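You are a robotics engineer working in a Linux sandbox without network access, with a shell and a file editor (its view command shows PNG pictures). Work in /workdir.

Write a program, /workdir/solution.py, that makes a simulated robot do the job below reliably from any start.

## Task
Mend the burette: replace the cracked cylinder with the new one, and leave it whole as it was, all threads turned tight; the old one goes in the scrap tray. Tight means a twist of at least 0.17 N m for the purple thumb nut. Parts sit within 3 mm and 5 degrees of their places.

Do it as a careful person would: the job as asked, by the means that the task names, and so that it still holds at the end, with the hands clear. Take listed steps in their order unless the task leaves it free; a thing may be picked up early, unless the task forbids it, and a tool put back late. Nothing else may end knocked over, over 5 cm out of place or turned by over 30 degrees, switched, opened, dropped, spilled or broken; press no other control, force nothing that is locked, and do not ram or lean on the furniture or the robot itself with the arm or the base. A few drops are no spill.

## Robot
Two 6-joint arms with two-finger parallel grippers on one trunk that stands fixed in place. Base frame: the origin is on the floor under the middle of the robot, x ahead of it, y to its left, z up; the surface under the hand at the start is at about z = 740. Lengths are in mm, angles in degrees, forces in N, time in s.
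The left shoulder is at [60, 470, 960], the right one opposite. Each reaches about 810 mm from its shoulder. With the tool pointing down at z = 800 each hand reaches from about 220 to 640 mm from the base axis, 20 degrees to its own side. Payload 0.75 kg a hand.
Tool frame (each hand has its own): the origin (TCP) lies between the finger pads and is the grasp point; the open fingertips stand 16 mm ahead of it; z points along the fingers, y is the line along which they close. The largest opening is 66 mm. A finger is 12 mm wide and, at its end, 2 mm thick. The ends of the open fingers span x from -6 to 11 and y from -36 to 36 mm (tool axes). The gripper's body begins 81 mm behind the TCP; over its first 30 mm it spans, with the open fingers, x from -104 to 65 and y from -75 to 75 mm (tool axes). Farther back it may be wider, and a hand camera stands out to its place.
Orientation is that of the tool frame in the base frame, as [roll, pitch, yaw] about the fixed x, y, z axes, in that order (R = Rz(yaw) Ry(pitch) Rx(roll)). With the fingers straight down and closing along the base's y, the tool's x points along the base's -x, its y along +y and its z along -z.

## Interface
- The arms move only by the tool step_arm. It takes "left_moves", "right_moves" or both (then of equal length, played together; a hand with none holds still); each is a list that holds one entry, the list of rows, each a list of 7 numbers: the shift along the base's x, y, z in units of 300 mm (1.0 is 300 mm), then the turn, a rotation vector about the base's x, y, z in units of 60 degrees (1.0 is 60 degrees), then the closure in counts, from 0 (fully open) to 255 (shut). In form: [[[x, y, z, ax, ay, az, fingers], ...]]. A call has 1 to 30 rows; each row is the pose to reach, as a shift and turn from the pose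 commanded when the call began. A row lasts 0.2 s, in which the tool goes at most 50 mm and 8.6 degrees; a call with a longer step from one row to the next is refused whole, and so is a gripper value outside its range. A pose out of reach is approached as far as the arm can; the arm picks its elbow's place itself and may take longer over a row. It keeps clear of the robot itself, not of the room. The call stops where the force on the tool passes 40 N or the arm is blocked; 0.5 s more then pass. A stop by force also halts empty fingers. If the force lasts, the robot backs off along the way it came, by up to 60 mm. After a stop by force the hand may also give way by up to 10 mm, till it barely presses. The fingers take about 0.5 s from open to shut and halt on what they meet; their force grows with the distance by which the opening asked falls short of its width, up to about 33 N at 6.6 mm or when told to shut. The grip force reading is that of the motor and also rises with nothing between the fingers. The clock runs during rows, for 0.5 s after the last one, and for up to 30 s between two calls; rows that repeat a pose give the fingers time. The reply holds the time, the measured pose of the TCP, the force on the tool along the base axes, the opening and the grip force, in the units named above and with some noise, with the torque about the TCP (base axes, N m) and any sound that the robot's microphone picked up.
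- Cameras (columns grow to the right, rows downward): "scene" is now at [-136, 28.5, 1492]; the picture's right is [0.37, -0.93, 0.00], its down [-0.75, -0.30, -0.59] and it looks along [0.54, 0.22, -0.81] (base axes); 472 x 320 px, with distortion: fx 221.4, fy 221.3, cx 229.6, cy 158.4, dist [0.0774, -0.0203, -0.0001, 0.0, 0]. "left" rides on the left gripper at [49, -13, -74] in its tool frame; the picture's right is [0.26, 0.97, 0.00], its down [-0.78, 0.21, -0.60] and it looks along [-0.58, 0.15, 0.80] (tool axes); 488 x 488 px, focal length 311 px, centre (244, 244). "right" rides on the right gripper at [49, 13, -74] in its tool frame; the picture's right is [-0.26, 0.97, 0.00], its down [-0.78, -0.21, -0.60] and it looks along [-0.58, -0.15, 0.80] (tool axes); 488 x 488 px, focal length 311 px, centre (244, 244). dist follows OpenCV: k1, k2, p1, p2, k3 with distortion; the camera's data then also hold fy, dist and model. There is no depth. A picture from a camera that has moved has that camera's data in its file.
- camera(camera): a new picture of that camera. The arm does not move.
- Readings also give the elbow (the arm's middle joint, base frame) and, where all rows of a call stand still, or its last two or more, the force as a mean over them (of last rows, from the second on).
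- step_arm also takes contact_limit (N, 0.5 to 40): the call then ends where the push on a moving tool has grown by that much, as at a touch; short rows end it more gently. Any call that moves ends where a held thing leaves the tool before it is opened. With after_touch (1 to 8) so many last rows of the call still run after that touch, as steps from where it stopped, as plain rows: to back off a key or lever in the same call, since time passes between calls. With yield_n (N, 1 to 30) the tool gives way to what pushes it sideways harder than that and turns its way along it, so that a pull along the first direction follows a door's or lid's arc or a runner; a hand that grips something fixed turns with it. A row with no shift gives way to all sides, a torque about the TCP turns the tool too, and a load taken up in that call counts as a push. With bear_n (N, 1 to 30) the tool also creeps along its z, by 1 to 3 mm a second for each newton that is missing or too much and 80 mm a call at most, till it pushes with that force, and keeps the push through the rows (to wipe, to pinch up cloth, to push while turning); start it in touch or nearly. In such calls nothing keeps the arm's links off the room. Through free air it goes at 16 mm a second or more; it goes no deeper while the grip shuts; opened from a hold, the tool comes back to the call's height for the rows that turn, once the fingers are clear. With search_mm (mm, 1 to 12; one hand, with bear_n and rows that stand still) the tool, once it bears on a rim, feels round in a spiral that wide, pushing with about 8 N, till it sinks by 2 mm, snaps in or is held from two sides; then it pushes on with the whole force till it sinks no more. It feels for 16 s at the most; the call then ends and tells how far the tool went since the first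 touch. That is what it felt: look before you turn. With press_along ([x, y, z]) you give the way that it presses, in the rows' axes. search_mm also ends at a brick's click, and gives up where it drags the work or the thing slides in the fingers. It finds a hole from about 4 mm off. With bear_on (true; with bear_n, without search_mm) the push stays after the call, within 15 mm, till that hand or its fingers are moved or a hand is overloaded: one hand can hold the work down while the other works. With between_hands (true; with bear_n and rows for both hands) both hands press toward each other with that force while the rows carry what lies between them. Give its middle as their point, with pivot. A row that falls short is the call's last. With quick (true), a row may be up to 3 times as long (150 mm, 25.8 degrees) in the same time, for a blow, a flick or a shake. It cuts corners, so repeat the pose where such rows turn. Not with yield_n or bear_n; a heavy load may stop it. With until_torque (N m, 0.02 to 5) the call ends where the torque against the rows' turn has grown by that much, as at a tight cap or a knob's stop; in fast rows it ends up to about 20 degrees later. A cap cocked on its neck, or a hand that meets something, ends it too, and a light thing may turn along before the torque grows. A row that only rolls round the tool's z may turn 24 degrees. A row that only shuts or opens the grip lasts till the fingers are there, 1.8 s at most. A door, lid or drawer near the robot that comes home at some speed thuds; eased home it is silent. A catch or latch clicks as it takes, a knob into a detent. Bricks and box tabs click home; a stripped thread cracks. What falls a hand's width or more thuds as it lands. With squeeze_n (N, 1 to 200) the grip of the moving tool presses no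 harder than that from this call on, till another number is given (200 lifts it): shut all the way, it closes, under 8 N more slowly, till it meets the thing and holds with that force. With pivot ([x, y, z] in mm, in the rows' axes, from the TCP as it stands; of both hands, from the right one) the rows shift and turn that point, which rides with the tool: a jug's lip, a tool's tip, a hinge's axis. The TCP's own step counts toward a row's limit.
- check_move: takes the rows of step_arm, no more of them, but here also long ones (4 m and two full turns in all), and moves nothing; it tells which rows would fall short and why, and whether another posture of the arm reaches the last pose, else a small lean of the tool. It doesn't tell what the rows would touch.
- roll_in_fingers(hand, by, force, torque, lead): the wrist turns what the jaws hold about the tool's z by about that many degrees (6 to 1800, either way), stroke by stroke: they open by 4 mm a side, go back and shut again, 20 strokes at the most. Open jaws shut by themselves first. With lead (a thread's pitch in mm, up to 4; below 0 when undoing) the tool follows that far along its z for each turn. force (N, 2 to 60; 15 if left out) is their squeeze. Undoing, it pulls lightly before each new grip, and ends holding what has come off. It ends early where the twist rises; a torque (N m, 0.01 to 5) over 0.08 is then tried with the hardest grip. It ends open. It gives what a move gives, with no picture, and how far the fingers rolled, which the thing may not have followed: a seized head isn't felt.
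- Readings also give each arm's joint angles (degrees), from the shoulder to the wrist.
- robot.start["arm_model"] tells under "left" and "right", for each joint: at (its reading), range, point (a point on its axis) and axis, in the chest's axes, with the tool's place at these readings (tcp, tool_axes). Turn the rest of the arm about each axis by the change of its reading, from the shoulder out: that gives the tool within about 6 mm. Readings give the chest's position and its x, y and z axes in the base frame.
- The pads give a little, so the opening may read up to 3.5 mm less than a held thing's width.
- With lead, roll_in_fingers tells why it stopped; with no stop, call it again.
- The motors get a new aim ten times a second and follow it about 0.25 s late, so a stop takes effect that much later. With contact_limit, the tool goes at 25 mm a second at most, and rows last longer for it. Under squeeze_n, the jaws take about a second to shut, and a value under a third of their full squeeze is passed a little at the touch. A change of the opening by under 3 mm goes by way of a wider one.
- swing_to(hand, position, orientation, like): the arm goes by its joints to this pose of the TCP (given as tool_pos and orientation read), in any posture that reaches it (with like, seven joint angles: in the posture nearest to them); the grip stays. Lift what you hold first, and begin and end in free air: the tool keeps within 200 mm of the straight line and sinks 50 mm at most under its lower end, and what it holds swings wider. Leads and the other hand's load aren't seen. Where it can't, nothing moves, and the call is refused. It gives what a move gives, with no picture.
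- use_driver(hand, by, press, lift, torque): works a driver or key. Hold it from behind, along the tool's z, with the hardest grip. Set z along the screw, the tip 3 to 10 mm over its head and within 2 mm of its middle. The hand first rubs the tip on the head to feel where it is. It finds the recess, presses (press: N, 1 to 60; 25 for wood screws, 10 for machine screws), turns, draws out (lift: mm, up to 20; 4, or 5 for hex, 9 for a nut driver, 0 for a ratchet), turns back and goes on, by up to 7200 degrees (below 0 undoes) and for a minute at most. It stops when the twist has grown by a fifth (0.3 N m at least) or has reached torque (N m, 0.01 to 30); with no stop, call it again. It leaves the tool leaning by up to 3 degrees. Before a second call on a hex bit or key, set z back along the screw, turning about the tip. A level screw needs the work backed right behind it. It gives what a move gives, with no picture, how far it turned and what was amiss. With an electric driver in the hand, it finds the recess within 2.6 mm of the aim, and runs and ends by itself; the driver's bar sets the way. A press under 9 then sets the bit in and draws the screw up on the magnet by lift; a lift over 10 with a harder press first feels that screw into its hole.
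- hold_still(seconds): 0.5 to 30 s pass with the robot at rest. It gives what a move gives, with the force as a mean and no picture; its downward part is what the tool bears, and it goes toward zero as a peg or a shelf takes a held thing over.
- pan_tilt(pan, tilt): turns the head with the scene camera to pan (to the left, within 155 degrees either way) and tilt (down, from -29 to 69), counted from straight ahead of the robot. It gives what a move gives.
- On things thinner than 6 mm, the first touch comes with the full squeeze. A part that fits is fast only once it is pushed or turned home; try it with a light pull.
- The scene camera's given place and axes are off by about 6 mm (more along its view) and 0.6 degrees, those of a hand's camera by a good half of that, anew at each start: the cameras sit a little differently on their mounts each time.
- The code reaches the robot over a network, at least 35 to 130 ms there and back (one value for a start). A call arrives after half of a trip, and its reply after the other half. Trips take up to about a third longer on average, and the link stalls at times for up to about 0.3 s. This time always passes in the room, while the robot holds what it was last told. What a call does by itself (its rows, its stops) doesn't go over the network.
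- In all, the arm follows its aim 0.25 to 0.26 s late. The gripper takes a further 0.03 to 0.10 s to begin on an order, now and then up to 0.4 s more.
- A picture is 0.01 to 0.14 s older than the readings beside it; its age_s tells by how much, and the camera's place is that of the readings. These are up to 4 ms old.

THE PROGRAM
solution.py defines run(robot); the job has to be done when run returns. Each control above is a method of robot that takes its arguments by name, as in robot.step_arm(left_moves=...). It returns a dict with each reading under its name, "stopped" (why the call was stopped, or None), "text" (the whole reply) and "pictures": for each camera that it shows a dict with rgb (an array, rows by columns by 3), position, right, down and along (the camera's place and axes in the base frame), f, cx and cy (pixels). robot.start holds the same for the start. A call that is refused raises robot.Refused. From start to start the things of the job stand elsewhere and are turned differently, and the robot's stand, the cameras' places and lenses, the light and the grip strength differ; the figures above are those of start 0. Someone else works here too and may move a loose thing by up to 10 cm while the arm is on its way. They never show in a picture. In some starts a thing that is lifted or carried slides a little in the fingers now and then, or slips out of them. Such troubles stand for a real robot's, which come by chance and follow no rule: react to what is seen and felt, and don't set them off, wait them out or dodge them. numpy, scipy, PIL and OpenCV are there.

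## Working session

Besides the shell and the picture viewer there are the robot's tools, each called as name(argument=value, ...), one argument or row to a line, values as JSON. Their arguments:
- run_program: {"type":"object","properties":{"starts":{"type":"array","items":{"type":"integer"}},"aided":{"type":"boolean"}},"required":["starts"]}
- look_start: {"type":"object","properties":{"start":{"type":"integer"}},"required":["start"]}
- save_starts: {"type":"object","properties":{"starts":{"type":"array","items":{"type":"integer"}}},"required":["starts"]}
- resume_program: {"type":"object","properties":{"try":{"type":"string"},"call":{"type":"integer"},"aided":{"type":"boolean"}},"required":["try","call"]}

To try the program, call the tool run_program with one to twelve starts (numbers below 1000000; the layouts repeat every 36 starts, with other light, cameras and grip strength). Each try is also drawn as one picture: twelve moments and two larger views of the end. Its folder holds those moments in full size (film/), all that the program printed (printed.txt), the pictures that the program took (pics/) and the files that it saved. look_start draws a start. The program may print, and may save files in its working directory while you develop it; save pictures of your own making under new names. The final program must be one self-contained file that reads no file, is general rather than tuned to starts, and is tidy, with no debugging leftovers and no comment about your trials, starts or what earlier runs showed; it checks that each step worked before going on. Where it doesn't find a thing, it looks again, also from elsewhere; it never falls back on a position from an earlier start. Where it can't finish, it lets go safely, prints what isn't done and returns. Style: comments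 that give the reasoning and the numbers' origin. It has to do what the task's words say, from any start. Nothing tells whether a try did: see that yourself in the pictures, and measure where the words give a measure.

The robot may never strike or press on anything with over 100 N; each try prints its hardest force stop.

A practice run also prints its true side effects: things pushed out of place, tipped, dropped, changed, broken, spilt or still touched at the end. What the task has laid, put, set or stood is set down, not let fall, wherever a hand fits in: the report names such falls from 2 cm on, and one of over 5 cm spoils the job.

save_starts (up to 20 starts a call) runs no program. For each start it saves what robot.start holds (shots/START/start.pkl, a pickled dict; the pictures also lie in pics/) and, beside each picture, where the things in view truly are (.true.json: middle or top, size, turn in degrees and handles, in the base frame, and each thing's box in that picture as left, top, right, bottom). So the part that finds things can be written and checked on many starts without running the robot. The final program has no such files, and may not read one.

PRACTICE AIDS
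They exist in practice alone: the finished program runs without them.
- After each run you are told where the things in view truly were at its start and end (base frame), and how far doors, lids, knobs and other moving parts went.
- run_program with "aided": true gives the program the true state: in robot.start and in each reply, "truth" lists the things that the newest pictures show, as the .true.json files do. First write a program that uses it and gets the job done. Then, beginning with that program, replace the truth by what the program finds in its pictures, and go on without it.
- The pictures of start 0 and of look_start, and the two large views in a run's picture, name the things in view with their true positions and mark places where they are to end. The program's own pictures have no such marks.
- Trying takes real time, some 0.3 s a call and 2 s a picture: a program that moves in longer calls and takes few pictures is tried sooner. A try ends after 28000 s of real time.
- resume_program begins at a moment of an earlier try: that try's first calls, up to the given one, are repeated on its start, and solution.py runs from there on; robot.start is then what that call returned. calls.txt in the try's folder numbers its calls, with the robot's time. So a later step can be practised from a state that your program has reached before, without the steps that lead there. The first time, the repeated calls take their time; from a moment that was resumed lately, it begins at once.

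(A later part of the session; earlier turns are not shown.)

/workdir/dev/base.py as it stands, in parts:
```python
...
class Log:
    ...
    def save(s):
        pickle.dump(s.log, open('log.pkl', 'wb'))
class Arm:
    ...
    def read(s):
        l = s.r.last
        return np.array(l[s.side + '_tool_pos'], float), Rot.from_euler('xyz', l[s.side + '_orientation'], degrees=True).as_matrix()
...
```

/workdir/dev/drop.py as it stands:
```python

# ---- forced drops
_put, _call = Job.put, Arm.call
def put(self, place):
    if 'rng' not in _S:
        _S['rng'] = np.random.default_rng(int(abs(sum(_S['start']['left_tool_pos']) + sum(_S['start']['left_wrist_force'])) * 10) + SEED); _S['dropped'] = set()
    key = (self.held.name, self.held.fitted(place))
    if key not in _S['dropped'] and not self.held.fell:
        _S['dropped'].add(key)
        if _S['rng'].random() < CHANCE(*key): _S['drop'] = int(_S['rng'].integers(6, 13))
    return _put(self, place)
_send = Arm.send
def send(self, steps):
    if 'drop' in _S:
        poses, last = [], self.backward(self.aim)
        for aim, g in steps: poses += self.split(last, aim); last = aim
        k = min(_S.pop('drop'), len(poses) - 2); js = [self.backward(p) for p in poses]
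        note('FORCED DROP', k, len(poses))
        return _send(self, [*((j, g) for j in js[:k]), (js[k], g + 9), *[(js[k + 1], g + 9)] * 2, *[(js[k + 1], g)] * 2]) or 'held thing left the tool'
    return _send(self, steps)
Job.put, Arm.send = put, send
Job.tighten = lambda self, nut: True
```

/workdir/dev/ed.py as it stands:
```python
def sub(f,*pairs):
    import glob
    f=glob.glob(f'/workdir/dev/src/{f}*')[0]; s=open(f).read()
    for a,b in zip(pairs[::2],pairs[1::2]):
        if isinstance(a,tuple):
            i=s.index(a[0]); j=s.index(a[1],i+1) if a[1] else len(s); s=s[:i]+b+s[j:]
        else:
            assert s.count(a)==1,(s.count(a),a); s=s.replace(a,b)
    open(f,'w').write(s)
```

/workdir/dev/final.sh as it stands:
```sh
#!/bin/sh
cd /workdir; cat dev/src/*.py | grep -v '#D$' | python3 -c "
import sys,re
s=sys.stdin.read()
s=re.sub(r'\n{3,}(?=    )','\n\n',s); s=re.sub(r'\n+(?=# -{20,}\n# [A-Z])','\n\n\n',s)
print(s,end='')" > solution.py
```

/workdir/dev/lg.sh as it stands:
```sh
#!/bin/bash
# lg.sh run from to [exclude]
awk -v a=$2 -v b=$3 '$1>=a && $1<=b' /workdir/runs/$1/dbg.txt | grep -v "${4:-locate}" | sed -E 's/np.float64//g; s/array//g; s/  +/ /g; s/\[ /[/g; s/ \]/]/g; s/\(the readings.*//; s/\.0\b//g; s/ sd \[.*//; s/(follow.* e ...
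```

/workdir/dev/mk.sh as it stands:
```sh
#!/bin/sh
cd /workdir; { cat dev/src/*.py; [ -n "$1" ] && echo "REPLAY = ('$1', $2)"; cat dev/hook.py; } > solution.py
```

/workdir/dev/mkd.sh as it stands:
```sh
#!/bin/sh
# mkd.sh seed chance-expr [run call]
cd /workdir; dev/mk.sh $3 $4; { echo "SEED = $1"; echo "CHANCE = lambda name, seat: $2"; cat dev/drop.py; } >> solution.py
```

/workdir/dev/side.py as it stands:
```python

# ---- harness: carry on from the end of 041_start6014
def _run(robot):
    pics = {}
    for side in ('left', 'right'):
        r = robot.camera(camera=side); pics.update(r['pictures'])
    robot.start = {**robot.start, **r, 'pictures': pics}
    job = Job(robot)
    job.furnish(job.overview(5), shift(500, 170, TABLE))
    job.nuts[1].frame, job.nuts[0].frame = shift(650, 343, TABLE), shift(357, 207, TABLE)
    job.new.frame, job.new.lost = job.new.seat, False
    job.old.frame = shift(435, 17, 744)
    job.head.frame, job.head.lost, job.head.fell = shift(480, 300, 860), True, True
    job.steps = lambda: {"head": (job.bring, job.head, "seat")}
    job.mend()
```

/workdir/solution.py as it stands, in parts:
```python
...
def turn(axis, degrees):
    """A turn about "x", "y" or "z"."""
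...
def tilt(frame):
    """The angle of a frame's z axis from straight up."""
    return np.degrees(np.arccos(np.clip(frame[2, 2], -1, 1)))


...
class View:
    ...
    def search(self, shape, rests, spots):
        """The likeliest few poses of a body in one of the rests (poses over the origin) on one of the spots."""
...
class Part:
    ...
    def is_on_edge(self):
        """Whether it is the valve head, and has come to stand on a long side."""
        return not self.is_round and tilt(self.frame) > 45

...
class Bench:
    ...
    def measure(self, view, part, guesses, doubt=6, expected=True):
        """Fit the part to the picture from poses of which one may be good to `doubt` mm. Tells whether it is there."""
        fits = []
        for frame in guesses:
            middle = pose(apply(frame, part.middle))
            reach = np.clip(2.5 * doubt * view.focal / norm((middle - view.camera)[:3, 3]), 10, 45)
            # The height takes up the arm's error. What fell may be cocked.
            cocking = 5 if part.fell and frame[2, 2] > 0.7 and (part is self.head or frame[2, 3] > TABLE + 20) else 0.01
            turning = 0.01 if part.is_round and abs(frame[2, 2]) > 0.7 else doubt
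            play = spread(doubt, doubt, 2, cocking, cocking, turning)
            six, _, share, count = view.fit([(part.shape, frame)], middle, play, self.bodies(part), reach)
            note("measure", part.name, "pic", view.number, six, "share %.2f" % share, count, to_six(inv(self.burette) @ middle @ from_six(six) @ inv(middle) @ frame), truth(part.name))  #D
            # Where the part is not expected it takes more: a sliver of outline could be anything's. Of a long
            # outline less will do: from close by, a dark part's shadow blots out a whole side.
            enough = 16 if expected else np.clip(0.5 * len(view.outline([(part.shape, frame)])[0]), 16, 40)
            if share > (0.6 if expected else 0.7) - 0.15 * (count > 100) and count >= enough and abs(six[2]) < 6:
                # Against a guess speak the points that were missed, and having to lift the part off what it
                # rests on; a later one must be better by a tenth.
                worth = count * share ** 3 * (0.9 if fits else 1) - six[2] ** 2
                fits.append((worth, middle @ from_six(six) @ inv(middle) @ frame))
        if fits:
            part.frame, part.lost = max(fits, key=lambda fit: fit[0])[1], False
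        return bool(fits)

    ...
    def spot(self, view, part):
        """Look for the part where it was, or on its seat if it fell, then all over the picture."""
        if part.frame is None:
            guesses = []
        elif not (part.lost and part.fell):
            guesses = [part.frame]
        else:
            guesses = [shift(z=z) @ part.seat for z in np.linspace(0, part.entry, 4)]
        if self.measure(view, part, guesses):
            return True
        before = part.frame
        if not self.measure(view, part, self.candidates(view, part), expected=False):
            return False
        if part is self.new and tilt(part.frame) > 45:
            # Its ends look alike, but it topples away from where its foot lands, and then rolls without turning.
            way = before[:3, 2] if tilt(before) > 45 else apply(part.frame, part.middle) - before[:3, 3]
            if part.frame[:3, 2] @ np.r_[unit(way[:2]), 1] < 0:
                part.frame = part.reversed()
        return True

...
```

```bash
cd /workdir; python3 - <<'E'
exec(open('dev/ed.py').read())
sub('50',
'''            # outline less will do: from close by, a dark part's shadow blots out a whole side.
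''','''            # outline less will do: from close by, a dark part's shadow blots out a whole side, and more on edge.
            least = 0.35 if expected and part.is_on_edge() else (0.6 if expected else 0.7) - 0.15 * (count > 100)
''',
'if share > (0.6 if expected else 0.7) - 0.15 * (count > 100) and count','if share > least and count')
E
dev/mk.sh; cat dev/side.py >> solution.py; python3 -c "import solution"
```

```text
(no output)
```

resume_program(
  try="042_start6014",
  call=328,
  aided=true,
)

```text
start 6014: the program ran to its end; ended at 1046 s after 61 calls; force stops 0; side effects: none; picture: runs/049_start6014/film.png
truly, at the start (base frame, mm): new cylinder middle [469.0, -81.0, 770.0], turned -156.0 degrees; valve head middle [500.0, 170.0, 841.0], turned -90.0 degrees; purple thumb nut middle [500.0, 214.0, 850.0], turned -90.0 degrees; purple thumb nut middle [500.0, 126.0, 850.0], turned -90.0 degrees; cracked cylinder middle [500.0, 170.0, 798.0], turned -90.0 degrees; scrap top [434.0, 20.0, 744.0], turned 158.0 degrees; scrap tray middle [434.0, 20.0, 754.0], turned 158.0 degrees; burette leaflet middle [752.0, 132.0, 873.0], turned -92.0 degrees
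truly, at the end (base frame, mm): new cylinder middle [500.0, 171.0, 798.0], turned -91.0 degrees; valve head middle [500.0, 170.0, 841.0], turned 90.0 degrees; purple thumb nut middle [650.0, 343.0, 747.0], turned -143.0 degrees; purple thumb nut middle [357.0, 207.0, 747.0], turned 134.0 degrees; cracked cylinder middle [435.0, 17.0, 774.0], turned -66.0 degrees; scrap top [434.0, 20.0, 744.0], turned 159.0 degrees; folded purple works t-shirt middle [507.0, 655.0, 769.0], turned -89.0 degrees; folded purple works t-shirt middle [502.0, 657.0, 749.0], turned -91.0 degrees
The burette is mended.
```

```bash
cd /workdir; python3 - <<'E'
exec(open('dev/ed.py').read())
sub('50',
'''        if part is self.new and tilt(part.frame) > 45:
''','''        if part is self.head and part.frame[:3, 1] @ before[:3, 1] < 0:
            part.frame = part.frame @ turn("z", 180)  # it looks the same either way round: take the smaller turn
        if part is self.new and tilt(part.frame) > 45:
''')
E
dev/mk.sh; cat dev/side.py >> solution.py; python3 -c "import solution"; dev/lg.sh 049_start6014 17 45 'locate\|follow\|search\|share 0.[0-2]' 170 | head -24; python3 - <<'E'
from PIL import Image, ImageDraw
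import glob
fs=sorted(glob.glob('runs/049_start6014/pics/*.png'))
pick=fs[9:17]
W=Image.new('RGB',(4*300,2*300))
for k,f in enumerate(pick):
    im=Image.open(f).resize((300,300)); ImageDraw.Draw(im).text((2,2),f[-12:-4],fill=(255,255,0))
    W.paste(im,(k%4*300,k//4*300))
W.save('/tmp/m.png')
E
```

```text
19 980s measure valve head pic 10 [-1.6 -0.1 0.4 -0. -0. -0.1] share 0.4 71 [-30.3 81.9 16.6 -81.4 60.5 81.4] [([467, 265, 758], 17, 90)]
19 980s measure valve head pic 10 [-1.7 -0.2 0.2 -0. -0. -0.1] share 0.3 54 [-34.7 96.2 16.5 81.4 -60.5 81.4] [([467, 265, 758], 17, 90)]
21 982s measure valve head pic 11 [0.1 0.1 0.2 -0. -0. 0.] share 0.4 76 [-30.2 82.1 16.9 -81.4 60.5 81.4] [([467, 265, 758], 17, 90)]
23 983s measure valve head pic 12 [0.0 0.0 0.4 0. -0. 0.0] share 0.4 86 [-30.2 82.1 17.3 -81.5 60.4 81.5] [([467, 265, 758], 17, 90)]
23 983s measure valve head pic 12 [-2.1 -2.6 -4.0 -0. -0. 0.9] share 0.3 55 [-36.9 93.7 12.8 82.1 -59.9 82.1] [([467, 265, 758], 17, 90)]
24 985s put valve head 6.2 [410.3 371.9 754.7]
26 989s inhand valve head pic 13 [-0.1 0.1 -0.5 0.1 1.0 0.1] share 0.9 75 at [-90.7 200.0 89.9 -69.6 18.6 134.3] [([400, 376, 838], 59, 55)]
28 991s inhand valve head pic 14 [0.1 0.0 -0.3 0.0 0.2 0.0] share 0.9 78 at [-89.2 202.0 22.9 -70.5 18.4 134.8] [([402, 378, 771], 60, 55)]
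30 993s inhand valve head pic 15 [0.0 -0.0 -0.0 0.0 0.0 -0.0] share 0.6 52 at [-88.6 202.1 14.6 -70.4 18.5 135.1] [([402, 378, 763], 61, 55)]
30 993s inhand valve head pic 15 [-0.7 -1.2 3.4 0.7 -1.5 2.2] share 0.3 31 at [-89.2 199.6 11.5 -69.5 22.3 135.3] [([402, 378, 763], 61, 55)]
36 1004s measure valve head pic 16 [-1.7 -2.2 0.0 0.0 -0.0 3.5] share 0.9 151 [-93.7 205.8 0.0 0.0 0. -26.4] [([406, 375, 753], 64, 0)]
36 1004s measure valve head pic 16 [-6.8 2.2 -0.5 0. 0. 3.5] share 0.4 51 [-109.5 213.6 17.4 20.7 88.2 -20.7] [([406, 375, 753], 64, 0)]
36 1004s measure valve head pic 16 [0.5 -2.0 -9.7 11.8 -3.3 2.1] share 0.9 143 [-95.9 205.8 3.5 -1.2 3.2 -27.5] [([406, 375, 753], 64, 0)]
36 1004s measure valve head pic 16 [-6.9 6.2 -0.5 -0. 0. 3.5] share 0.3 39 [-96.1 206.9 17.4 -112.5 26.4 112.5] [([406, 375, 753], 64, 0)]
36 1004s measure valve head pic 16 [-5.6 1.8 -0.1 0.2 0.0 3.6] share 0.9 140 [-93.6 205.8 -0.1 0.2 0.0 -26.3] [([406, 375, 753], 64, 0)]
36 1004s measure valve head pic 16 [-1.6 1.8 -0.1 0.5 0.3 -11.2] share 0.9 144 [-93.6 205.8 -0.1 0.4 0.4 -26.2] [([406, 375, 753], 64, 0)]
36 1004s route valve head [((2.3), 'left', 0, ([500., 170.]))]
39 1017s measure valve head pic 17 [-0.6 -0.3 0.4 -0.2 -1.1 -0.1] share 0.7 197 [-94.1 205.4 0.5 0.0 -1.1 -26.6] [([406, 375, 753], 64, 0)]
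41 1019s measure valve head pic 18 [-0.1 -0.0 0.1 -0.2 -0.3 0.0] share 0.7 239 [-94.2 205.3 0.7 -0.0 -1.5 -26.5] [([406, 375, 753], 64, 0)]
43 1020s measure valve head pic 19 [-0.1 -0.0 0.0 0.4 0.9 0.0] share 0.7 306 [-94.5 205.3 0.7 0.1 -0.5 -26.4] [([406, 375, 753], 64, 0)]
44 1022s put valve head 1.4 [500. 170. 828.]
```

View /tmp/m.png

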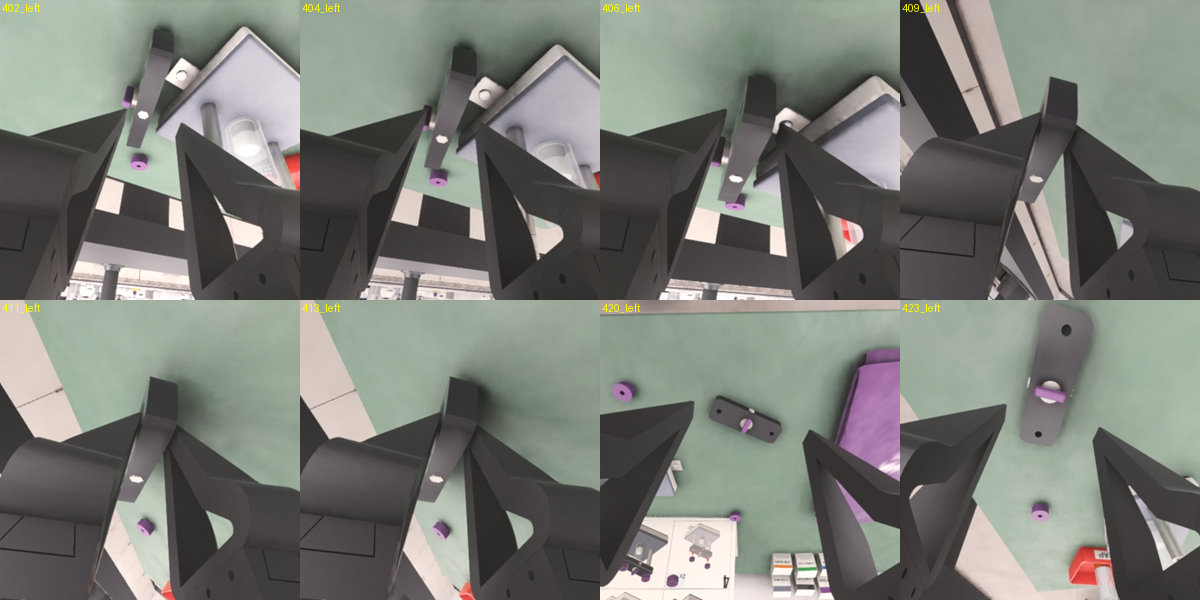

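resume_program(
  try="042_start6014",
  call=328,
  aided=true,
)

```text
start 6014: the program ran to its end; ended at 1044 s after 56 calls; force stops 0; side effects: none; picture: runs/050_start6014/film.png
truly, at the start (base frame, mm): new cylinder middle [469.0, -81.0, 770.0], turned -156.0 degrees; valve head middle [500.0, 170.0, 841.0], turned -90.0 degrees; purple thumb nut middle [500.0, 214.0, 850.0], turned -90.0 degrees; purple thumb nut middle [500.0, 126.0, 850.0], turned -90.0 degrees; cracked cylinder middle [500.0, 170.0, 798.0], turned -90.0 degrees; scrap top [434.0, 20.0, 744.0], turned 158.0 degrees; scrap tray middle [434.0, 20.0, 754.0], turned 158.0 degrees; burette leaflet middle [752.0, 132.0, 873.0], turned -92.0 degrees
truly, at the end (base frame, mm): new cylinder middle [500.0, 171.0, 798.0], turned -91.0 degrees; valve head middle [500.0, 170.0, 841.0], turned 90.0 degrees; purple thumb nut middle [650.0, 343.0, 747.0], turned -143.0 degrees; purple thumb nut middle [357.0, 207.0, 747.0], turned 134.0 degrees; cracked cylinder middle [435.0, 17.0, 774.0], turned -66.0 degrees; scrap top [434.0, 20.0, 744.0], turned 159.0 degrees; folded purple works t-shirt middle [507.0, 655.0, 769.0], turned -89.0 degrees; folded purple works t-shirt middle [502.0, 657.0, 749.0], turned -91.0 degrees
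Trying again: the left arm was stopped: stopped in row 11 (left hand): the held thing left the tool; the commanded pose is now the measured one.
The burette is mended.
```

resume_program(
  try="042_start6014",
  call=318,
  aided=true,
)

```text
start 6014: the program ran to its end; ended at 1021 s after 60 calls; force stops 0; side effects: none; picture: runs/051_start6014/film.png
truly, at the start (base frame, mm): new cylinder middle [469.0, -81.0, 770.0], turned -156.0 degrees; valve head middle [500.0, 170.0, 841.0], turned -90.0 degrees; purple thumb nut middle [500.0, 214.0, 850.0], turned -90.0 degrees; purple thumb nut middle [500.0, 126.0, 850.0], turned -90.0 degrees; cracked cylinder middle [500.0, 170.0, 798.0], turned -90.0 degrees; scrap top [434.0, 20.0, 744.0], turned 158.0 degrees; scrap tray middle [434.0, 20.0, 754.0], turned 158.0 degrees; burette leaflet middle [752.0, 132.0, 873.0], turned -92.0 degrees
truly, at the end (base frame, mm): valve head middle [500.0, 170.0, 841.0], turned 90.0 degrees; purple thumb nut middle [650.0, 343.0, 747.0], turned -143.0 degrees; purple thumb nut middle [357.0, 207.0, 747.0], turned 134.0 degrees; cracked cylinder middle [435.0, 17.0, 774.0], turned -66.0 degrees; scrap top [434.0, 20.0, 744.0], turned 159.0 degrees; folded purple works t-shirt middle [507.0, 655.0, 769.0], turned -89.0 degrees; folded purple works t-shirt middle [502.0, 657.0, 749.0], turned -91.0 degrees
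The burette is mended.
```

resume_program(
  try="041_start6014",
  call=271,
  aided=true,
)

```text
start 6014: the program ran to its end; ended at 1001 s after 109 calls; force stops 0; side effects: none; picture: runs/052_start6014/film.png
truly, at the start (base frame, mm): new cylinder middle [469.0, -81.0, 770.0], turned -156.0 degrees; valve head middle [500.0, 170.0, 841.0], turned -90.0 degrees; purple thumb nut middle [500.0, 214.0, 850.0], turned -90.0 degrees; purple thumb nut middle [500.0, 126.0, 850.0], turned -90.0 degrees; cracked cylinder middle [500.0, 170.0, 798.0], turned -90.0 degrees; scrap top [434.0, 20.0, 744.0], turned 158.0 degrees; scrap tray middle [434.0, 20.0, 754.0], turned 158.0 degrees; burette leaflet middle [752.0, 132.0, 873.0], turned -92.0 degrees
truly, at the end (base frame, mm): new cylinder middle [500.0, 171.0, 798.0], turned -91.0 degrees; valve head middle [500.0, 170.0, 841.0], turned -90.0 degrees; purple thumb nut middle [650.0, 343.0, 747.0], turned -143.0 degrees; purple thumb nut middle [357.0, 207.0, 747.0], turned 134.0 degrees; cracked cylinder middle [435.0, 17.0, 774.0], turned -66.0 degrees; scrap top [434.0, 20.0, 744.0], turned 159.0 degrees; folded purple works t-shirt middle [507.0, 655.0, 769.0], turned -89.0 degrees; folded purple works t-shirt middle [502.0, 657.0, 749.0], turned -91.0 degrees
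Trying again: the left arm was stopped: stopped in row 12 (left hand): the held thing left the tool; the commanded pose is now the measured one.
The burette is mended.
```

```bash
cd /workdir; dev/lg.sh 052_start6014 17 110 'locate\|follow\|search\|measure' 150 | cut -c1-150 | awk '!/inhand/ || NR%3==0' | head -32; dev/mkd.sh 77 "1.0 if name=='valve head' else 0"; python3 -c "import solution"
```

```text
24 848s put valve head 4.6 [534.6 416.9 754.7]
29 855s inhand valve head pic 14 [-0.4 0.5 1.6 -0.6 0.7 -0.1] share 0.7 86 at [37.4 247.9 22.1 -14.0 52.8 28.2] [([545, 423, 770], -59, 55)]
36 866s route valve head [((2.2), 'left', 0, ([500., 170.]))]
45 883s put valve head 1.4 [500. 170. 828.]
52 893s mount left [0.1 -0.0 0. -0.0 -0.0 0.0] 0.8 [53.3 -15.1 -79.6]
61 915s route valve head [((9.5), 'left', 90, ([533.86, 420.])), ((9.9), 'left', 90, ([338.86, 315.]))]
71 937s put valve head 4.5 [535.6 424.3 754.7]
78 948s inhand valve head pic 32 [-0.0 -0.0 0.0 0.0 -0.0 -0.0] share 0.4 48 at [37.0 253.9 14.4 63.5 -26.5 122.5] [([543, 415, 762], 45, 56)]
78 948s inhand valve head pic 32 [0. 0. 0. 0. 0. 0.] share 0.0 0 at [28.2 262.6 5.8 63.5 -26.5 122.4] [([543, 415, 762], 45, 56)]
84 958s route valve head [((2), 'left', 0, ([500., 170.]))]
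92 975s put valve head 1.4 [500. 170. 828.]
94 981s inhand valve head pic 37 [0.1 0.0 0.1 0.8 -0.1 0.0] share 0.8 295 at [-1.0 -1.2 130.4 -0.3 0.9 0.3] [([499, 169, 884], -90, 1)]
103 991s inhand valve head pic 40 [0.0 -0.0 -0. -0.0 -0.0 -0.0] share 0.8 302 at [-0.5 0.4 108.3 0.0 -0.0 -0.0] [([499, 171, 862], -90, 0)]
109 1001s real 302.3 cpu 52.7 pics 42
```

run_program(
  starts=[2,5,8,11,14,17,20,23,26,29,32,35],
  aided=true,
)

```text
start 2: the program ran to its end; ended at 444 s after 249 calls; force stops 0; side effects: none; picture: runs/053_start2/film.png
truly, at the start (base frame, mm): new cylinder middle [469.0, -81.0, 770.0], turned -156.0 degrees; valve head middle [500.0, 170.0, 841.0], turned -90.0 degrees; purple thumb nut middle [500.0, 214.0, 850.0], turned -90.0 degrees; purple thumb nut middle [500.0, 126.0, 850.0], turned -90.0 degrees; cracked cylinder middle [500.0, 170.0, 798.0], turned -90.0 degrees; scrap top [434.0, 20.0, 744.0], turned 158.0 degrees; scrap tray middle [434.0, 20.0, 754.0], turned 158.0 degrees
truly, at the end (base frame, mm): new cylinder middle [500.0, 170.0, 798.0], turned -92.0 degrees; valve head middle [500.0, 169.0, 841.0], turned -90.0 degrees; purple thumb nut middle [500.0, 214.0, 856.0], turned -175.0 degrees; purple thumb nut middle [500.0, 126.0, 856.0], turned -166.0 degrees; cracked cylinder middle [435.0, 20.0, 774.0], turned -66.0 degrees; scrap top [434.0, 20.0, 744.0], turned 158.0 degrees; folded purple works t-shirt middle [507.0, 655.0, 769.0], turned -89.0 degrees; folded purple works t-shirt middle [502.0, 657.0, 749.0], turned -91.0 degrees
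Trying again: the left arm was stopped: held thing left the tool.
The burette is mended.

start 5: the program ran to its end; ended at 522 s after 308 calls; force stops 0; side effects: none; picture: runs/053_start5/film.png
truly, at the start (base frame, mm): new cylinder middle [466.0, -73.0, 770.0], turned 120.0 degrees; valve head middle [450.0, 120.0, 841.0], turned -90.0 degrees; purple thumb nut middle [450.0, 164.0, 850.0], turned -90.0 degrees; purple thumb nut middle [450.0, 76.0, 850.0], turned -90.0 degrees; cracked cylinder middle [450.0, 120.0, 798.0], turned -90.0 degrees; scrap top [350.0, -60.0, 744.0], turned -90.0 degrees; scrap tray middle [350.0, -60.0, 754.0], turned -90.0 degrees
truly, at the end (base frame, mm): new cylinder middle [450.0, 120.0, 798.0], turned -91.0 degrees; valve head middle [450.0, 120.0, 841.0], turned -90.0 degrees; purple thumb nut middle [450.0, 164.0, 856.0], turned 173.0 degrees; purple thumb nut middle [450.0, 76.0, 856.0], turned -178.0 degrees; cracked cylinder middle [351.0, -62.0, 774.0], turned -60.0 degrees; scrap top [350.0, -60.0, 744.0], turned -90.0 degrees; folded purple works t-shirt middle [457.0, 605.0, 769.0], turned -89.0 degrees; folded purple works t-shirt middle [452.0, 607.0, 749.0], turned -91.0 degrees
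Trying again: the left arm was stopped: held thing left the tool.
The burette is mended.

start 8: the program ran to its end; ended at 543 s after 332 calls; force stops 0; side effects: none; picture: runs/053_start8/film.png
truly, at the start (base frame, mm): new cylinder middle [487.0, 274.0, 770.0], turned 83.0 degrees; valve head middle [450.0, 170.0, 841.0], turned -90.0 degrees; purple thumb nut middle [450.0, 214.0, 850.0], turned -90.0 degrees; purple thumb nut middle [450.0, 126.0, 850.0], turned -90.0 degrees; cracked cylinder middle [450.0, 170.0, 798.0], turned -90.0 degrees; scrap top [425.0, -13.0, 744.0], turned 12.0 degrees; scrap tray middle [425.0, -13.0, 754.0], turned 12.0 degrees
truly, at the end (base frame, mm): new cylinder middle [450.0, 170.0, 798.0], turned -91.0 degrees; valve head middle [451.0, 169.0, 841.0], turned -90.0 degrees; purple thumb nut middle [450.0, 214.0, 856.0], turned -175.0 degrees; purple thumb nut middle [450.0, 126.0, 856.0], turned 180.0 degrees; cracked cylinder middle [425.0, -15.0, 774.0], turned -50.0 degrees; scrap top [425.0, -13.0, 744.0], turned 12.0 degrees; folded purple works t-shirt middle [457.0, 655.0, 769.0], turned -89.0 degrees; folded purple works t-shirt middle [452.0, 657.0, 749.0], turned -91.0 degrees
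Trying again: the valve head is not between the fingers.
Trying again: the left arm was stopped: held thing left the tool.
The burette is mended.

start 11: the program ran to its end; ended at 534 s after 327 calls; force stops 0; side effects: none; picture: runs/053_start11/film.png
truly, at the start (base frame, mm): new cylinder middle [597.0, 154.0, 770.0], turned 170.0 degrees; valve head middle [500.0, 120.0, 841.0], turned -90.0 degrees; purple thumb nut middle [500.0, 164.0, 850.0], turned -90.0 degrees; purple thumb nut middle [500.0, 76.0, 850.0], turned -90.0 degrees; cracked cylinder middle [500.0, 120.0, 798.0], turned -90.0 degrees; scrap top [596.0, -113.0, 744.0], turned 84.0 degrees; scrap tray middle [596.0, -113.0, 754.0], turned 84.0 degrees
truly, at the end (base frame, mm): new cylinder middle [500.0, 120.0, 798.0], turned -89.0 degrees; valve head middle [501.0, 120.0, 841.0], turned -90.0 degrees; purple thumb nut middle [500.0, 164.0, 856.0], turned 179.0 degrees; purple thumb nut middle [500.0, 76.0, 856.0], turned 129.0 degrees; cracked cylinder middle [596.0, -112.0, 774.0], turned -105.0 degrees; scrap top [596.0, -113.0, 744.0], turned 84.0 degrees; folded purple works t-shirt middle [507.0, 605.0, 769.0], turned -89.0 degrees; folded purple works t-shirt middle [502.0, 607.0, 749.0], turned -91.0 degrees
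Trying again: the left arm was stopped: held thing left the tool.
The burette is mended.

start 14: the program ran to its end; ended at 513 s after 308 calls; force stops 0; side effects: none; picture: runs/053_start14/film.png
truly, at the start (base frame, mm): new cylinder middle [524.0, 133.0, 770.0], turned 24.0 degrees; valve head middle [450.0, 170.0, 841.0], turned -90.0 degrees; purple thumb nut middle [450.0, 214.0, 850.0], turned -90.0 degrees; purple thumb nut middle [450.0, 126.0, 850.0], turned -90.0 degrees; cracked cylinder middle [450.0, 170.0, 798.0], turned -90.0 degrees; scrap top [350.0, -10.0, 744.0], turned -90.0 degrees; scrap tray middle [350.0, -10.0, 754.0], turned -90.0 degrees
truly, at the end (base frame, mm): new cylinder middle [451.0, 170.0, 798.0], turned -90.0 degrees; valve head middle [450.0, 170.0, 841.0], turned -90.0 degrees; purple thumb nut middle [450.0, 214.0, 856.0], turned 175.0 degrees; purple thumb nut middle [450.0, 126.0, 856.0], turned 178.0 degrees; cracked cylinder middle [351.0, -12.0, 774.0], turned -75.0 degrees; scrap top [350.0, -10.0, 744.0], turned -90.0 degrees; folded purple works t-shirt middle [457.0, 655.0, 769.0], turned -89.0 degrees; folded purple works t-shirt middle [452.0, 657.0, 749.0], turned -91.0 degrees
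Trying again: the left arm was stopped: held thing left the tool.
Trying again: the cracked cylinder is not between the fingers.
The burette is mended.

start 17: the program ran to its end; ended at 447 s after 259 calls; force stops 0; side effects: none; picture: runs/053_start17/film.png
truly, at the start (base frame, mm): new cylinder middle [376.0, -116.0, 770.0], turned 159.0 degrees; valve head middle [450.0, 120.0, 841.0], turned -90.0 degrees; purple thumb nut middle [450.0, 164.0, 850.0], turned -90.0 degrees; purple thumb nut middle [450.0, 76.0, 850.0], turned -90.0 degrees; cracked cylinder middle [450.0, 120.0, 798.0], turned -90.0 degrees; scrap top [367.0, 8.0, 744.0], turned 65.0 degrees; scrap tray middle [367.0, 8.0, 754.0], turned 65.0 degrees
truly, at the end (base frame, mm): new cylinder middle [450.0, 120.0, 798.0], turned -90.0 degrees; valve head middle [450.0, 119.0, 841.0], turned -90.0 degrees; purple thumb nut middle [450.0, 164.0, 856.0], turned -179.0 degrees; purple thumb nut middle [450.0, 76.0, 856.0], turned -173.0 degrees; cracked cylinder middle [368.0, 7.0, 774.0], turned -70.0 degrees; scrap top [367.0, 7.0, 744.0], turned 65.0 degrees; folded purple works t-shirt middle [457.0, 605.0, 769.0], turned -89.0 degrees; folded purple works t-shirt middle [452.0, 607.0, 749.0], turned -91.0 degrees
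Trying again: the left arm was stopped: held thing left the tool.
The burette is mended.

start 20: the program ran to its end; ended at 544 s after 313 calls; force stops 0; side effects: none; picture: runs/053_start20/film.png
truly, at the start (base frame, mm): new cylinder middle [443.0, -89.0, 770.0], turned -92.0 degrees; valve head middle [450.0, 120.0, 841.0], turned -90.0 degrees; purple thumb nut middle [450.0, 164.0, 850.0], turned -90.0 degrees; purple thumb nut middle [450.0, 76.0, 850.0], turned -90.0 degrees; cracked cylinder middle [450.0, 120.0, 798.0], turned -90.0 degrees; scrap top [350.0, -60.0, 744.0], turned -90.0 degrees; scrap tray middle [350.0, -60.0, 754.0], turned -90.0 degrees; burette leaflet middle [621.0, 206.0, 873.0], turned -91.0 degrees
truly, at the end (base frame, mm): new cylinder middle [450.0, 120.0, 798.0], turned -91.0 degrees; valve head middle [451.0, 120.0, 841.0], turned -90.0 degrees; purple thumb nut middle [450.0, 164.0, 856.0], turned -168.0 degrees; purple thumb nut middle [450.0, 76.0, 856.0], turned 166.0 degrees; cracked cylinder middle [351.0, -62.0, 774.0], turned -60.0 degrees; scrap top [350.0, -60.0, 744.0], turned -90.0 degrees; folded purple works t-shirt middle [457.0, 605.0, 769.0], turned -89.0 degrees; folded purple works t-shirt middle [452.0, 607.0, 749.0], turned -91.0 degrees; burette leaflet middle [621.0, 206.0, 873.0], turned -91.0 degrees
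Trying again: the left arm was stopped: held thing left the tool.
The burette is mended.

start 23: the program ran to its end; ended at 541 s after 315 calls; force stops 0; side effects: none; picture: runs/053_start23/film.png
truly, at the start (base frame, mm): new cylinder middle [571.0, -27.0, 770.0], turned 114.0 degrees; valve head middle [450.0, 170.0, 841.0], turned -90.0 degrees; purple thumb nut middle [450.0, 214.0, 850.0], turned -90.0 degrees; purple thumb nut middle [450.0, 126.0, 850.0], turned -90.0 degrees; cracked cylinder middle [450.0, 170.0, 798.0], turned -90.0 degrees; scrap top [461.0, -20.0, 744.0], turned -116.0 degrees; scrap tray middle [461.0, -20.0, 754.0], turned -116.0 degrees
truly, at the end (base frame, mm): new cylinder middle [451.0, 170.0, 798.0], turned -90.0 degrees; valve head middle [450.0, 170.0, 841.0], turned -90.0 degrees; purple thumb nut middle [450.0, 214.0, 856.0], turned -168.0 degrees; purple thumb nut middle [450.0, 126.0, 856.0], turned 179.0 degrees; cracked cylinder middle [461.0, -22.0, 774.0], turned -45.0 degrees; scrap top [461.0, -20.0, 744.0], turned -116.0 degrees; folded purple works t-shirt middle [457.0, 655.0, 769.0], turned -89.0 degrees; folded purple works t-shirt middle [452.0, 657.0, 749.0], turned -91.0 degrees
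Trying again: the left arm was stopped: held thing left the tool.
The burette is mended.

start 26: the program ran to its end; ended at 571 s after 331 calls; force stops 0; side effects: none; picture: runs/053_start26/film.png
truly, at the start (base frame, mm): new cylinder middle [400.0, 142.0, 770.0], turned 99.0 degrees; valve head middle [450.0, 20.0, 841.0], turned -90.0 degrees; purple thumb nut middle [450.0, 64.0, 850.0], turned -90.0 degrees; purple thumb nut middle [450.0, -24.0, 850.0], turned -90.0 degrees; cracked cylinder middle [450.0, 20.0, 798.0], turned -90.0 degrees; scrap top [392.0, -113.0, 744.0], turned 160.0 degrees; scrap tray middle [392.0, -113.0, 754.0], turned 160.0 degrees; folded purple works t-shirt middle [457.0, 505.0, 769.0], turned -89.0 degrees; folded purple works t-shirt middle [452.0, 507.0, 749.0], turned -91.0 degrees
truly, at the end (base frame, mm): new cylinder middle [450.0, 20.0, 798.0], turned -91.0 degrees; valve head middle [450.0, 20.0, 841.0], turned -90.0 degrees; purple thumb nut middle [450.0, 64.0, 856.0], turned -179.0 degrees; purple thumb nut middle [450.0, -24.0, 856.0], turned -62.0 degrees; cracked cylinder middle [392.0, -111.0, 774.0], turned -125.0 degrees; scrap top [392.0, -113.0, 744.0], turned 160.0 degrees; folded purple works t-shirt middle [457.0, 505.0, 769.0], turned -89.0 degrees; folded purple works t-shirt middle [452.0, 507.0, 749.0], turned -91.0 degrees; scrap tray middle [392.0, -113.0, 754.0], turned 160.0 degrees
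Trying again: the left arm was stopped: held thing left the tool.
The burette is mended.

start 29: the program ran to its end; ended at 420 s after 242 calls; force stops 0; side effects: none; picture: runs/053_start29/film.png
truly, at the start (base frame, mm): new cylinder middle [515.0, 98.0, 770.0], turned -30.0 degrees; valve head middle [450.0, 220.0, 841.0], turned -90.0 degrees; purple thumb nut middle [450.0, 264.0, 850.0], turned -90.0 degrees; purple thumb nut middle [450.0, 176.0, 850.0], turned -90.0 degrees; cracked cylinder middle [450.0, 220.0, 798.0], turned -90.0 degrees; scrap top [417.0, 34.0, 744.0], turned -2.0 degrees; scrap tray middle [417.0, 34.0, 754.0], turned -2.0 degrees
truly, at the end (base frame, mm): new cylinder middle [450.0, 220.0, 798.0], turned -90.0 degrees; valve head middle [451.0, 220.0, 841.0], turned -90.0 degrees; purple thumb nut middle [450.0, 264.0, 856.0], turned -173.0 degrees; purple thumb nut middle [450.0, 176.0, 856.0], turned -164.0 degrees; cracked cylinder middle [418.0, 33.0, 774.0], turned -65.0 degrees; scrap top [417.0, 34.0, 744.0], turned -2.0 degrees; folded purple works t-shirt middle [457.0, 705.0, 769.0], turned -89.0 degrees; folded purple works t-shirt middle [452.0, 707.0, 749.0], turned -91.0 degrees
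Trying again: the left arm was stopped: held thing left the tool.
The burette is mended.

start 32: the program ran to its end; ended at 459 s after 269 calls; force stops 0; side effects: none; picture: runs/053_start32/film.png
truly, at the start (base frame, mm): new cylinder middle [558.0, 235.0, 770.0], turned 141.0 degrees; valve head middle [500.0, 120.0, 841.0], turned -90.0 degrees; purple thumb nut middle [500.0, 164.0, 850.0], turned -90.0 degrees; purple thumb nut middle [500.0, 76.0, 850.0], turned -90.0 degrees; cracked cylinder middle [500.0, 120.0, 798.0], turned -90.0 degrees; scrap top [400.0, -60.0, 744.0], turned -90.0 degrees; scrap tray middle [400.0, -60.0, 754.0], turned -90.0 degrees
truly, at the end (base frame, mm): new cylinder middle [500.0, 120.0, 798.0], turned -91.0 degrees; valve head middle [501.0, 119.0, 841.0], turned -90.0 degrees; purple thumb nut middle [500.0, 164.0, 856.0], turned -167.0 degrees; purple thumb nut middle [500.0, 76.0, 856.0], turned -120.0 degrees; cracked cylinder middle [400.0, -61.0, 774.0], turned -60.0 degrees; scrap top [400.0, -60.0, 744.0], turned -90.0 degrees; folded purple works t-shirt middle [507.0, 605.0, 769.0], turned -89.0 degrees; folded purple works t-shirt middle [502.0, 607.0, 749.0], turned -91.0 degrees
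Trying again: the left arm was stopped: held thing left the tool.
The burette is mended.

start 35: the program ran to its end; ended at 505 s after 281 calls; force stops 0; side effects: none; picture: runs/053_start35/film.png
truly, at the start (base frame, mm): new cylinder middle [316.0, -55.0, 770.0], turned -67.0 degrees; valve head middle [450.0, 20.0, 841.0], turned -90.0 degrees; purple thumb nut middle [450.0, 64.0, 850.0], turned -90.0 degrees; purple thumb nut middle [450.0, -24.0, 850.0], turned -90.0 degrees; cracked cylinder middle [450.0, 20.0, 798.0], turned -90.0 degrees; scrap top [350.0, -160.0, 744.0], turned -90.0 degrees; scrap tray middle [350.0, -160.0, 754.0], turned -90.0 degrees; burette leaflet middle [675.0, 26.0, 873.0], turned -69.0 degrees
truly, at the end (base frame, mm): valve head middle [451.0, 20.0, 841.0], turned -90.0 degrees; purple thumb nut middle [450.0, 64.0, 856.0], turned 0.0 degrees; purple thumb nut middle [450.0, -24.0, 856.0], turned -60.0 degrees; cracked cylinder middle [352.0, -157.0, 774.0], turned -120.0 degrees; scrap top [350.0, -160.0, 744.0], turned -90.0 degrees; folded purple works t-shirt middle [457.0, 505.0, 769.0], turned -89.0 degrees; folded purple works t-shirt middle [452.0, 507.0, 749.0], turned -91.0 degrees; scrap tray middle [350.0, -160.0, 754.0], turned -90.0 degrees
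Trying again: the left arm was stopped: held thing left the tool.
The burette is mended.
```

```bash
cd /workdir; python3 - <<'E'
import glob,re,numpy as np,collections
for run in ('032','053'):
    D=collections.defaultdict(list)
    for f in glob.glob(f'runs/{run}_*/dbg.txt'):
        for l in open(f):
            m=re.search(r'^\d+ \S+ (\w+) .*share (\d\.\d+)',l)
            if m: D[m[1]].append(float(m[2]))
    print(run,{k:(len(v),np.percentile(v,[1,5,50]).round(2).tolist()) for k,v in D.items()})
E
dev/final.sh; python3 dev/lint.py; diff dev/solution_041.py solution.py; cp solution.py dev/solution_054.py; cp -r dev/src dev/src_054
```

```text
032 {'locate': (1402, [0.0, 0.5, 0.94]), 'measure': (413, [0.0, 0.0, 0.88]), 'nut': (457, [0.64, 0.67, 0.84]), 'inhand': (471, [0.64, 0.69, 0.83])}
053 {'locate': (1120, [0.0, 0.0, 0.93]), 'measure': (500, [0.0, 0.0, 0.85]), 'nut': (216, [0.69, 0.77, 0.9]), 'inhand': (442, [0.24, 0.71, 0.83])}
1707 lines; >120: 0 >130: 0
[]
unused in moved {'points'}
undefined set() unused const set()
attr never read []
defs never used ['__init__']
self attr undefined set()
236c236
< PLATFORM = ([block(192, 600, 0, 832, None)], np.eye(4))
---
> PLATFORM = ([block(192, 600, TABLE, 832, None)], np.eye(4))
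860,861c860,864
<         self.width, self.waist, self.depth, self.is_round = width, waist, depth, is_round
<         self.radius, self.middle = norm(corners(shape)[:, :2], axis=1).max(), shape[0].middle
---
>         self.full_width, self.waist, self.depth, self.is_round = width, waist, depth, is_round
>         # Let go at this tilt it rights itself: a cylinder balances at 26 degrees, the valve head at 66.
>         self.tips = 10 if is_round else 55
>         self.corners = corners([solid for solid in shape if solid.colours])
>         self.radius, self.middle = norm(self.corners[:, :2], axis=1).max(), shape[0].middle
863a867,874
>     def is_on_edge(self):
>         """Whether it is the valve head, and has come to stand on a long side."""
>         return not self.is_round and tilt(self.frame) > 45
> 
>     @property
>     def width(self):
>         return NUT_SEAT - SEAT if self.is_on_edge() else self.full_width
> 
867c878
<         return shift(-x, -y, -apply(rotation, corners(self.shape))[:, 2].min()) @ rotation
---
>         return shift(-x, -y, -apply(rotation, self.corners)[:, 2].min()) @ rotation
872,875c883,885
<         if not self.fell:
<             fallen = []
<         elif self.is_round:
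<             fallen = [DOWN, *(spin @ turn("y", 90) for spin in SPINS)]
---
>         fallen = [spin @ turn("y", 90) for spin in SPINS]
>         if self.is_round:
>             fallen.insert(0, DOWN)
877,878c887,888
<             fallen = [spin @ turn("x", slope) for spin in upright for slope in (-14, 14)]
<         return [self.resting(rotation) for rotation in upright + fallen]
---
>             fallen += [spin @ turn("x", slope) for spin in upright for slope in (-14, 14)]
>         return [self.resting(rotation) for rotation in (upright + fallen if self.fell else upright)]
882c892
<         place = pose(np.r_[apply(self.frame, self.middle)[:2], apply(self.frame, corners(self.shape))[:, 2].min()])
---
>         place = pose(np.r_[apply(self.frame, self.middle)[:2], apply(self.frame, self.corners)[:, 2].min()])
887,888d896
<         if not self.is_round:
<             return [frame]
892c900
<         return [frame @ spin for spin in SPINS]
---
>         return [frame @ spin for spin in SPINS] if self.is_round else [frame]
903,904c911,915
<         offsets = (0, -18, 18, -36, 36) if self.fell else [0]
<         return [(abs(off), shift(y=off) @ self.grip(lean, yaw)) for off in offsets for yaw in (-90, 90)]
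---
>         if self.is_on_edge():  # it is pinched across its thickness, beside the valve's lever
>             offsets, upright = (-22, 22, -36, 36), pose(self.middle) @ turn("y", 90 * np.sign(frame[2, 0]))
>         else:
>             offsets, upright = (0, -18, 18, -36, 36) if self.fell else [0], np.eye(4)
>         return [(abs(off), shift(y=off) @ upright @ self.grip(lean, yaw)) for off in offsets for yaw in (-90, 90)]
1061c1072,1073
<             # outline less will do: from close by, a dark part's shadow blots out a whole side.
---
>             # outline less will do: from close by, a dark part's shadow blots out a whole side, and more on edge.
>             least = 0.35 if expected and part.is_on_edge() else (0.6 if expected else 0.7) - 0.15 * (count > 100)
1063c1075
<             if share > (0.6 if expected else 0.7) - 0.15 * (count > 100) and count >= enough and abs(six[2]) < 6:
---
>             if share > least and count >= enough and abs(six[2]) < 6:
1098a1111,1112
>         if part is self.head and part.frame[:3, 1] @ before[:3, 1] < 0:
>             part.frame = part.frame @ turn("z", 180)  # it looks the same either way round: take the smaller turn
1199a1214
>         tilts = np.array([0, 0] if part.is_on_edge() else [tilt(source), tilt(target)])  # a lean can make up for these
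1201c1216
<             slants = abs(abs(lean) - np.array([tilt(source), tilt(target)]))
---
>             slants = abs(abs(lean) - tilts)
1231,1232c1246,1247
<         A toppled part is first righted by quarter turns, whose last 10 degrees it does by its own
<         weight. Where no single grip does well at both ends, the part is set down on the way.
---
>         A toppled part is first righted by quarter turns, which it finishes by its own weight. Where
>         no single grip does well at both ends, the part is set down on the way.
1237c1252,1253
<             targets = [place @ part.resting(turn("y", max(lie - 80, 0))) for place in self.free_places(part, [arm])[:2]]
---
>             rest = part.resting(turn("y", max(lie - 90 + part.tips, 0)))
>             targets = [place @ rest for place in self.free_places(part, [arm])[:2]]
1259c1275
<                   in itertools.product((0, 10, 100, 170), self.free_places(part, [arm]))]
---
>                   in itertools.product((0, part.tips, 100, 170), self.free_places(part, [arm]))]
1287c1303
<         in_sight = view.sees(view.project(apply(part.frame, corners(part.shape)))).mean()
---
>         in_sight = view.sees(view.project(apply(part.frame, part.corners))).mean()
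1291,1292c1307,1309
<         # Only from close by does it show which way up a fallen nut lies.
<         guesses = [part.frame, part.reversed()] if part.fell and part in self.nuts else [part.frame]
---
>         # Only from close by does it show which way up a fallen nut lies, or on which side the valve head.
>         either_way = part.is_on_edge() or (part.fell and part in self.nuts)
>         guesses = [part.frame, part.reversed()] if either_way else [part.frame]
1305c1322
<         top = apply(part.frame, corners(part.shape))[:, 2].max() - apply(part.frame, (0, 0, part.waist))[2]
---
>         top = apply(part.frame, part.corners)[:, 2].max() - apply(part.frame, (0, 0, part.waist))[2]
1357c1374
<         arm.release(part.width + SLIP_ON)
---
>         arm.release(part.full_width + SLIP_ON)
```

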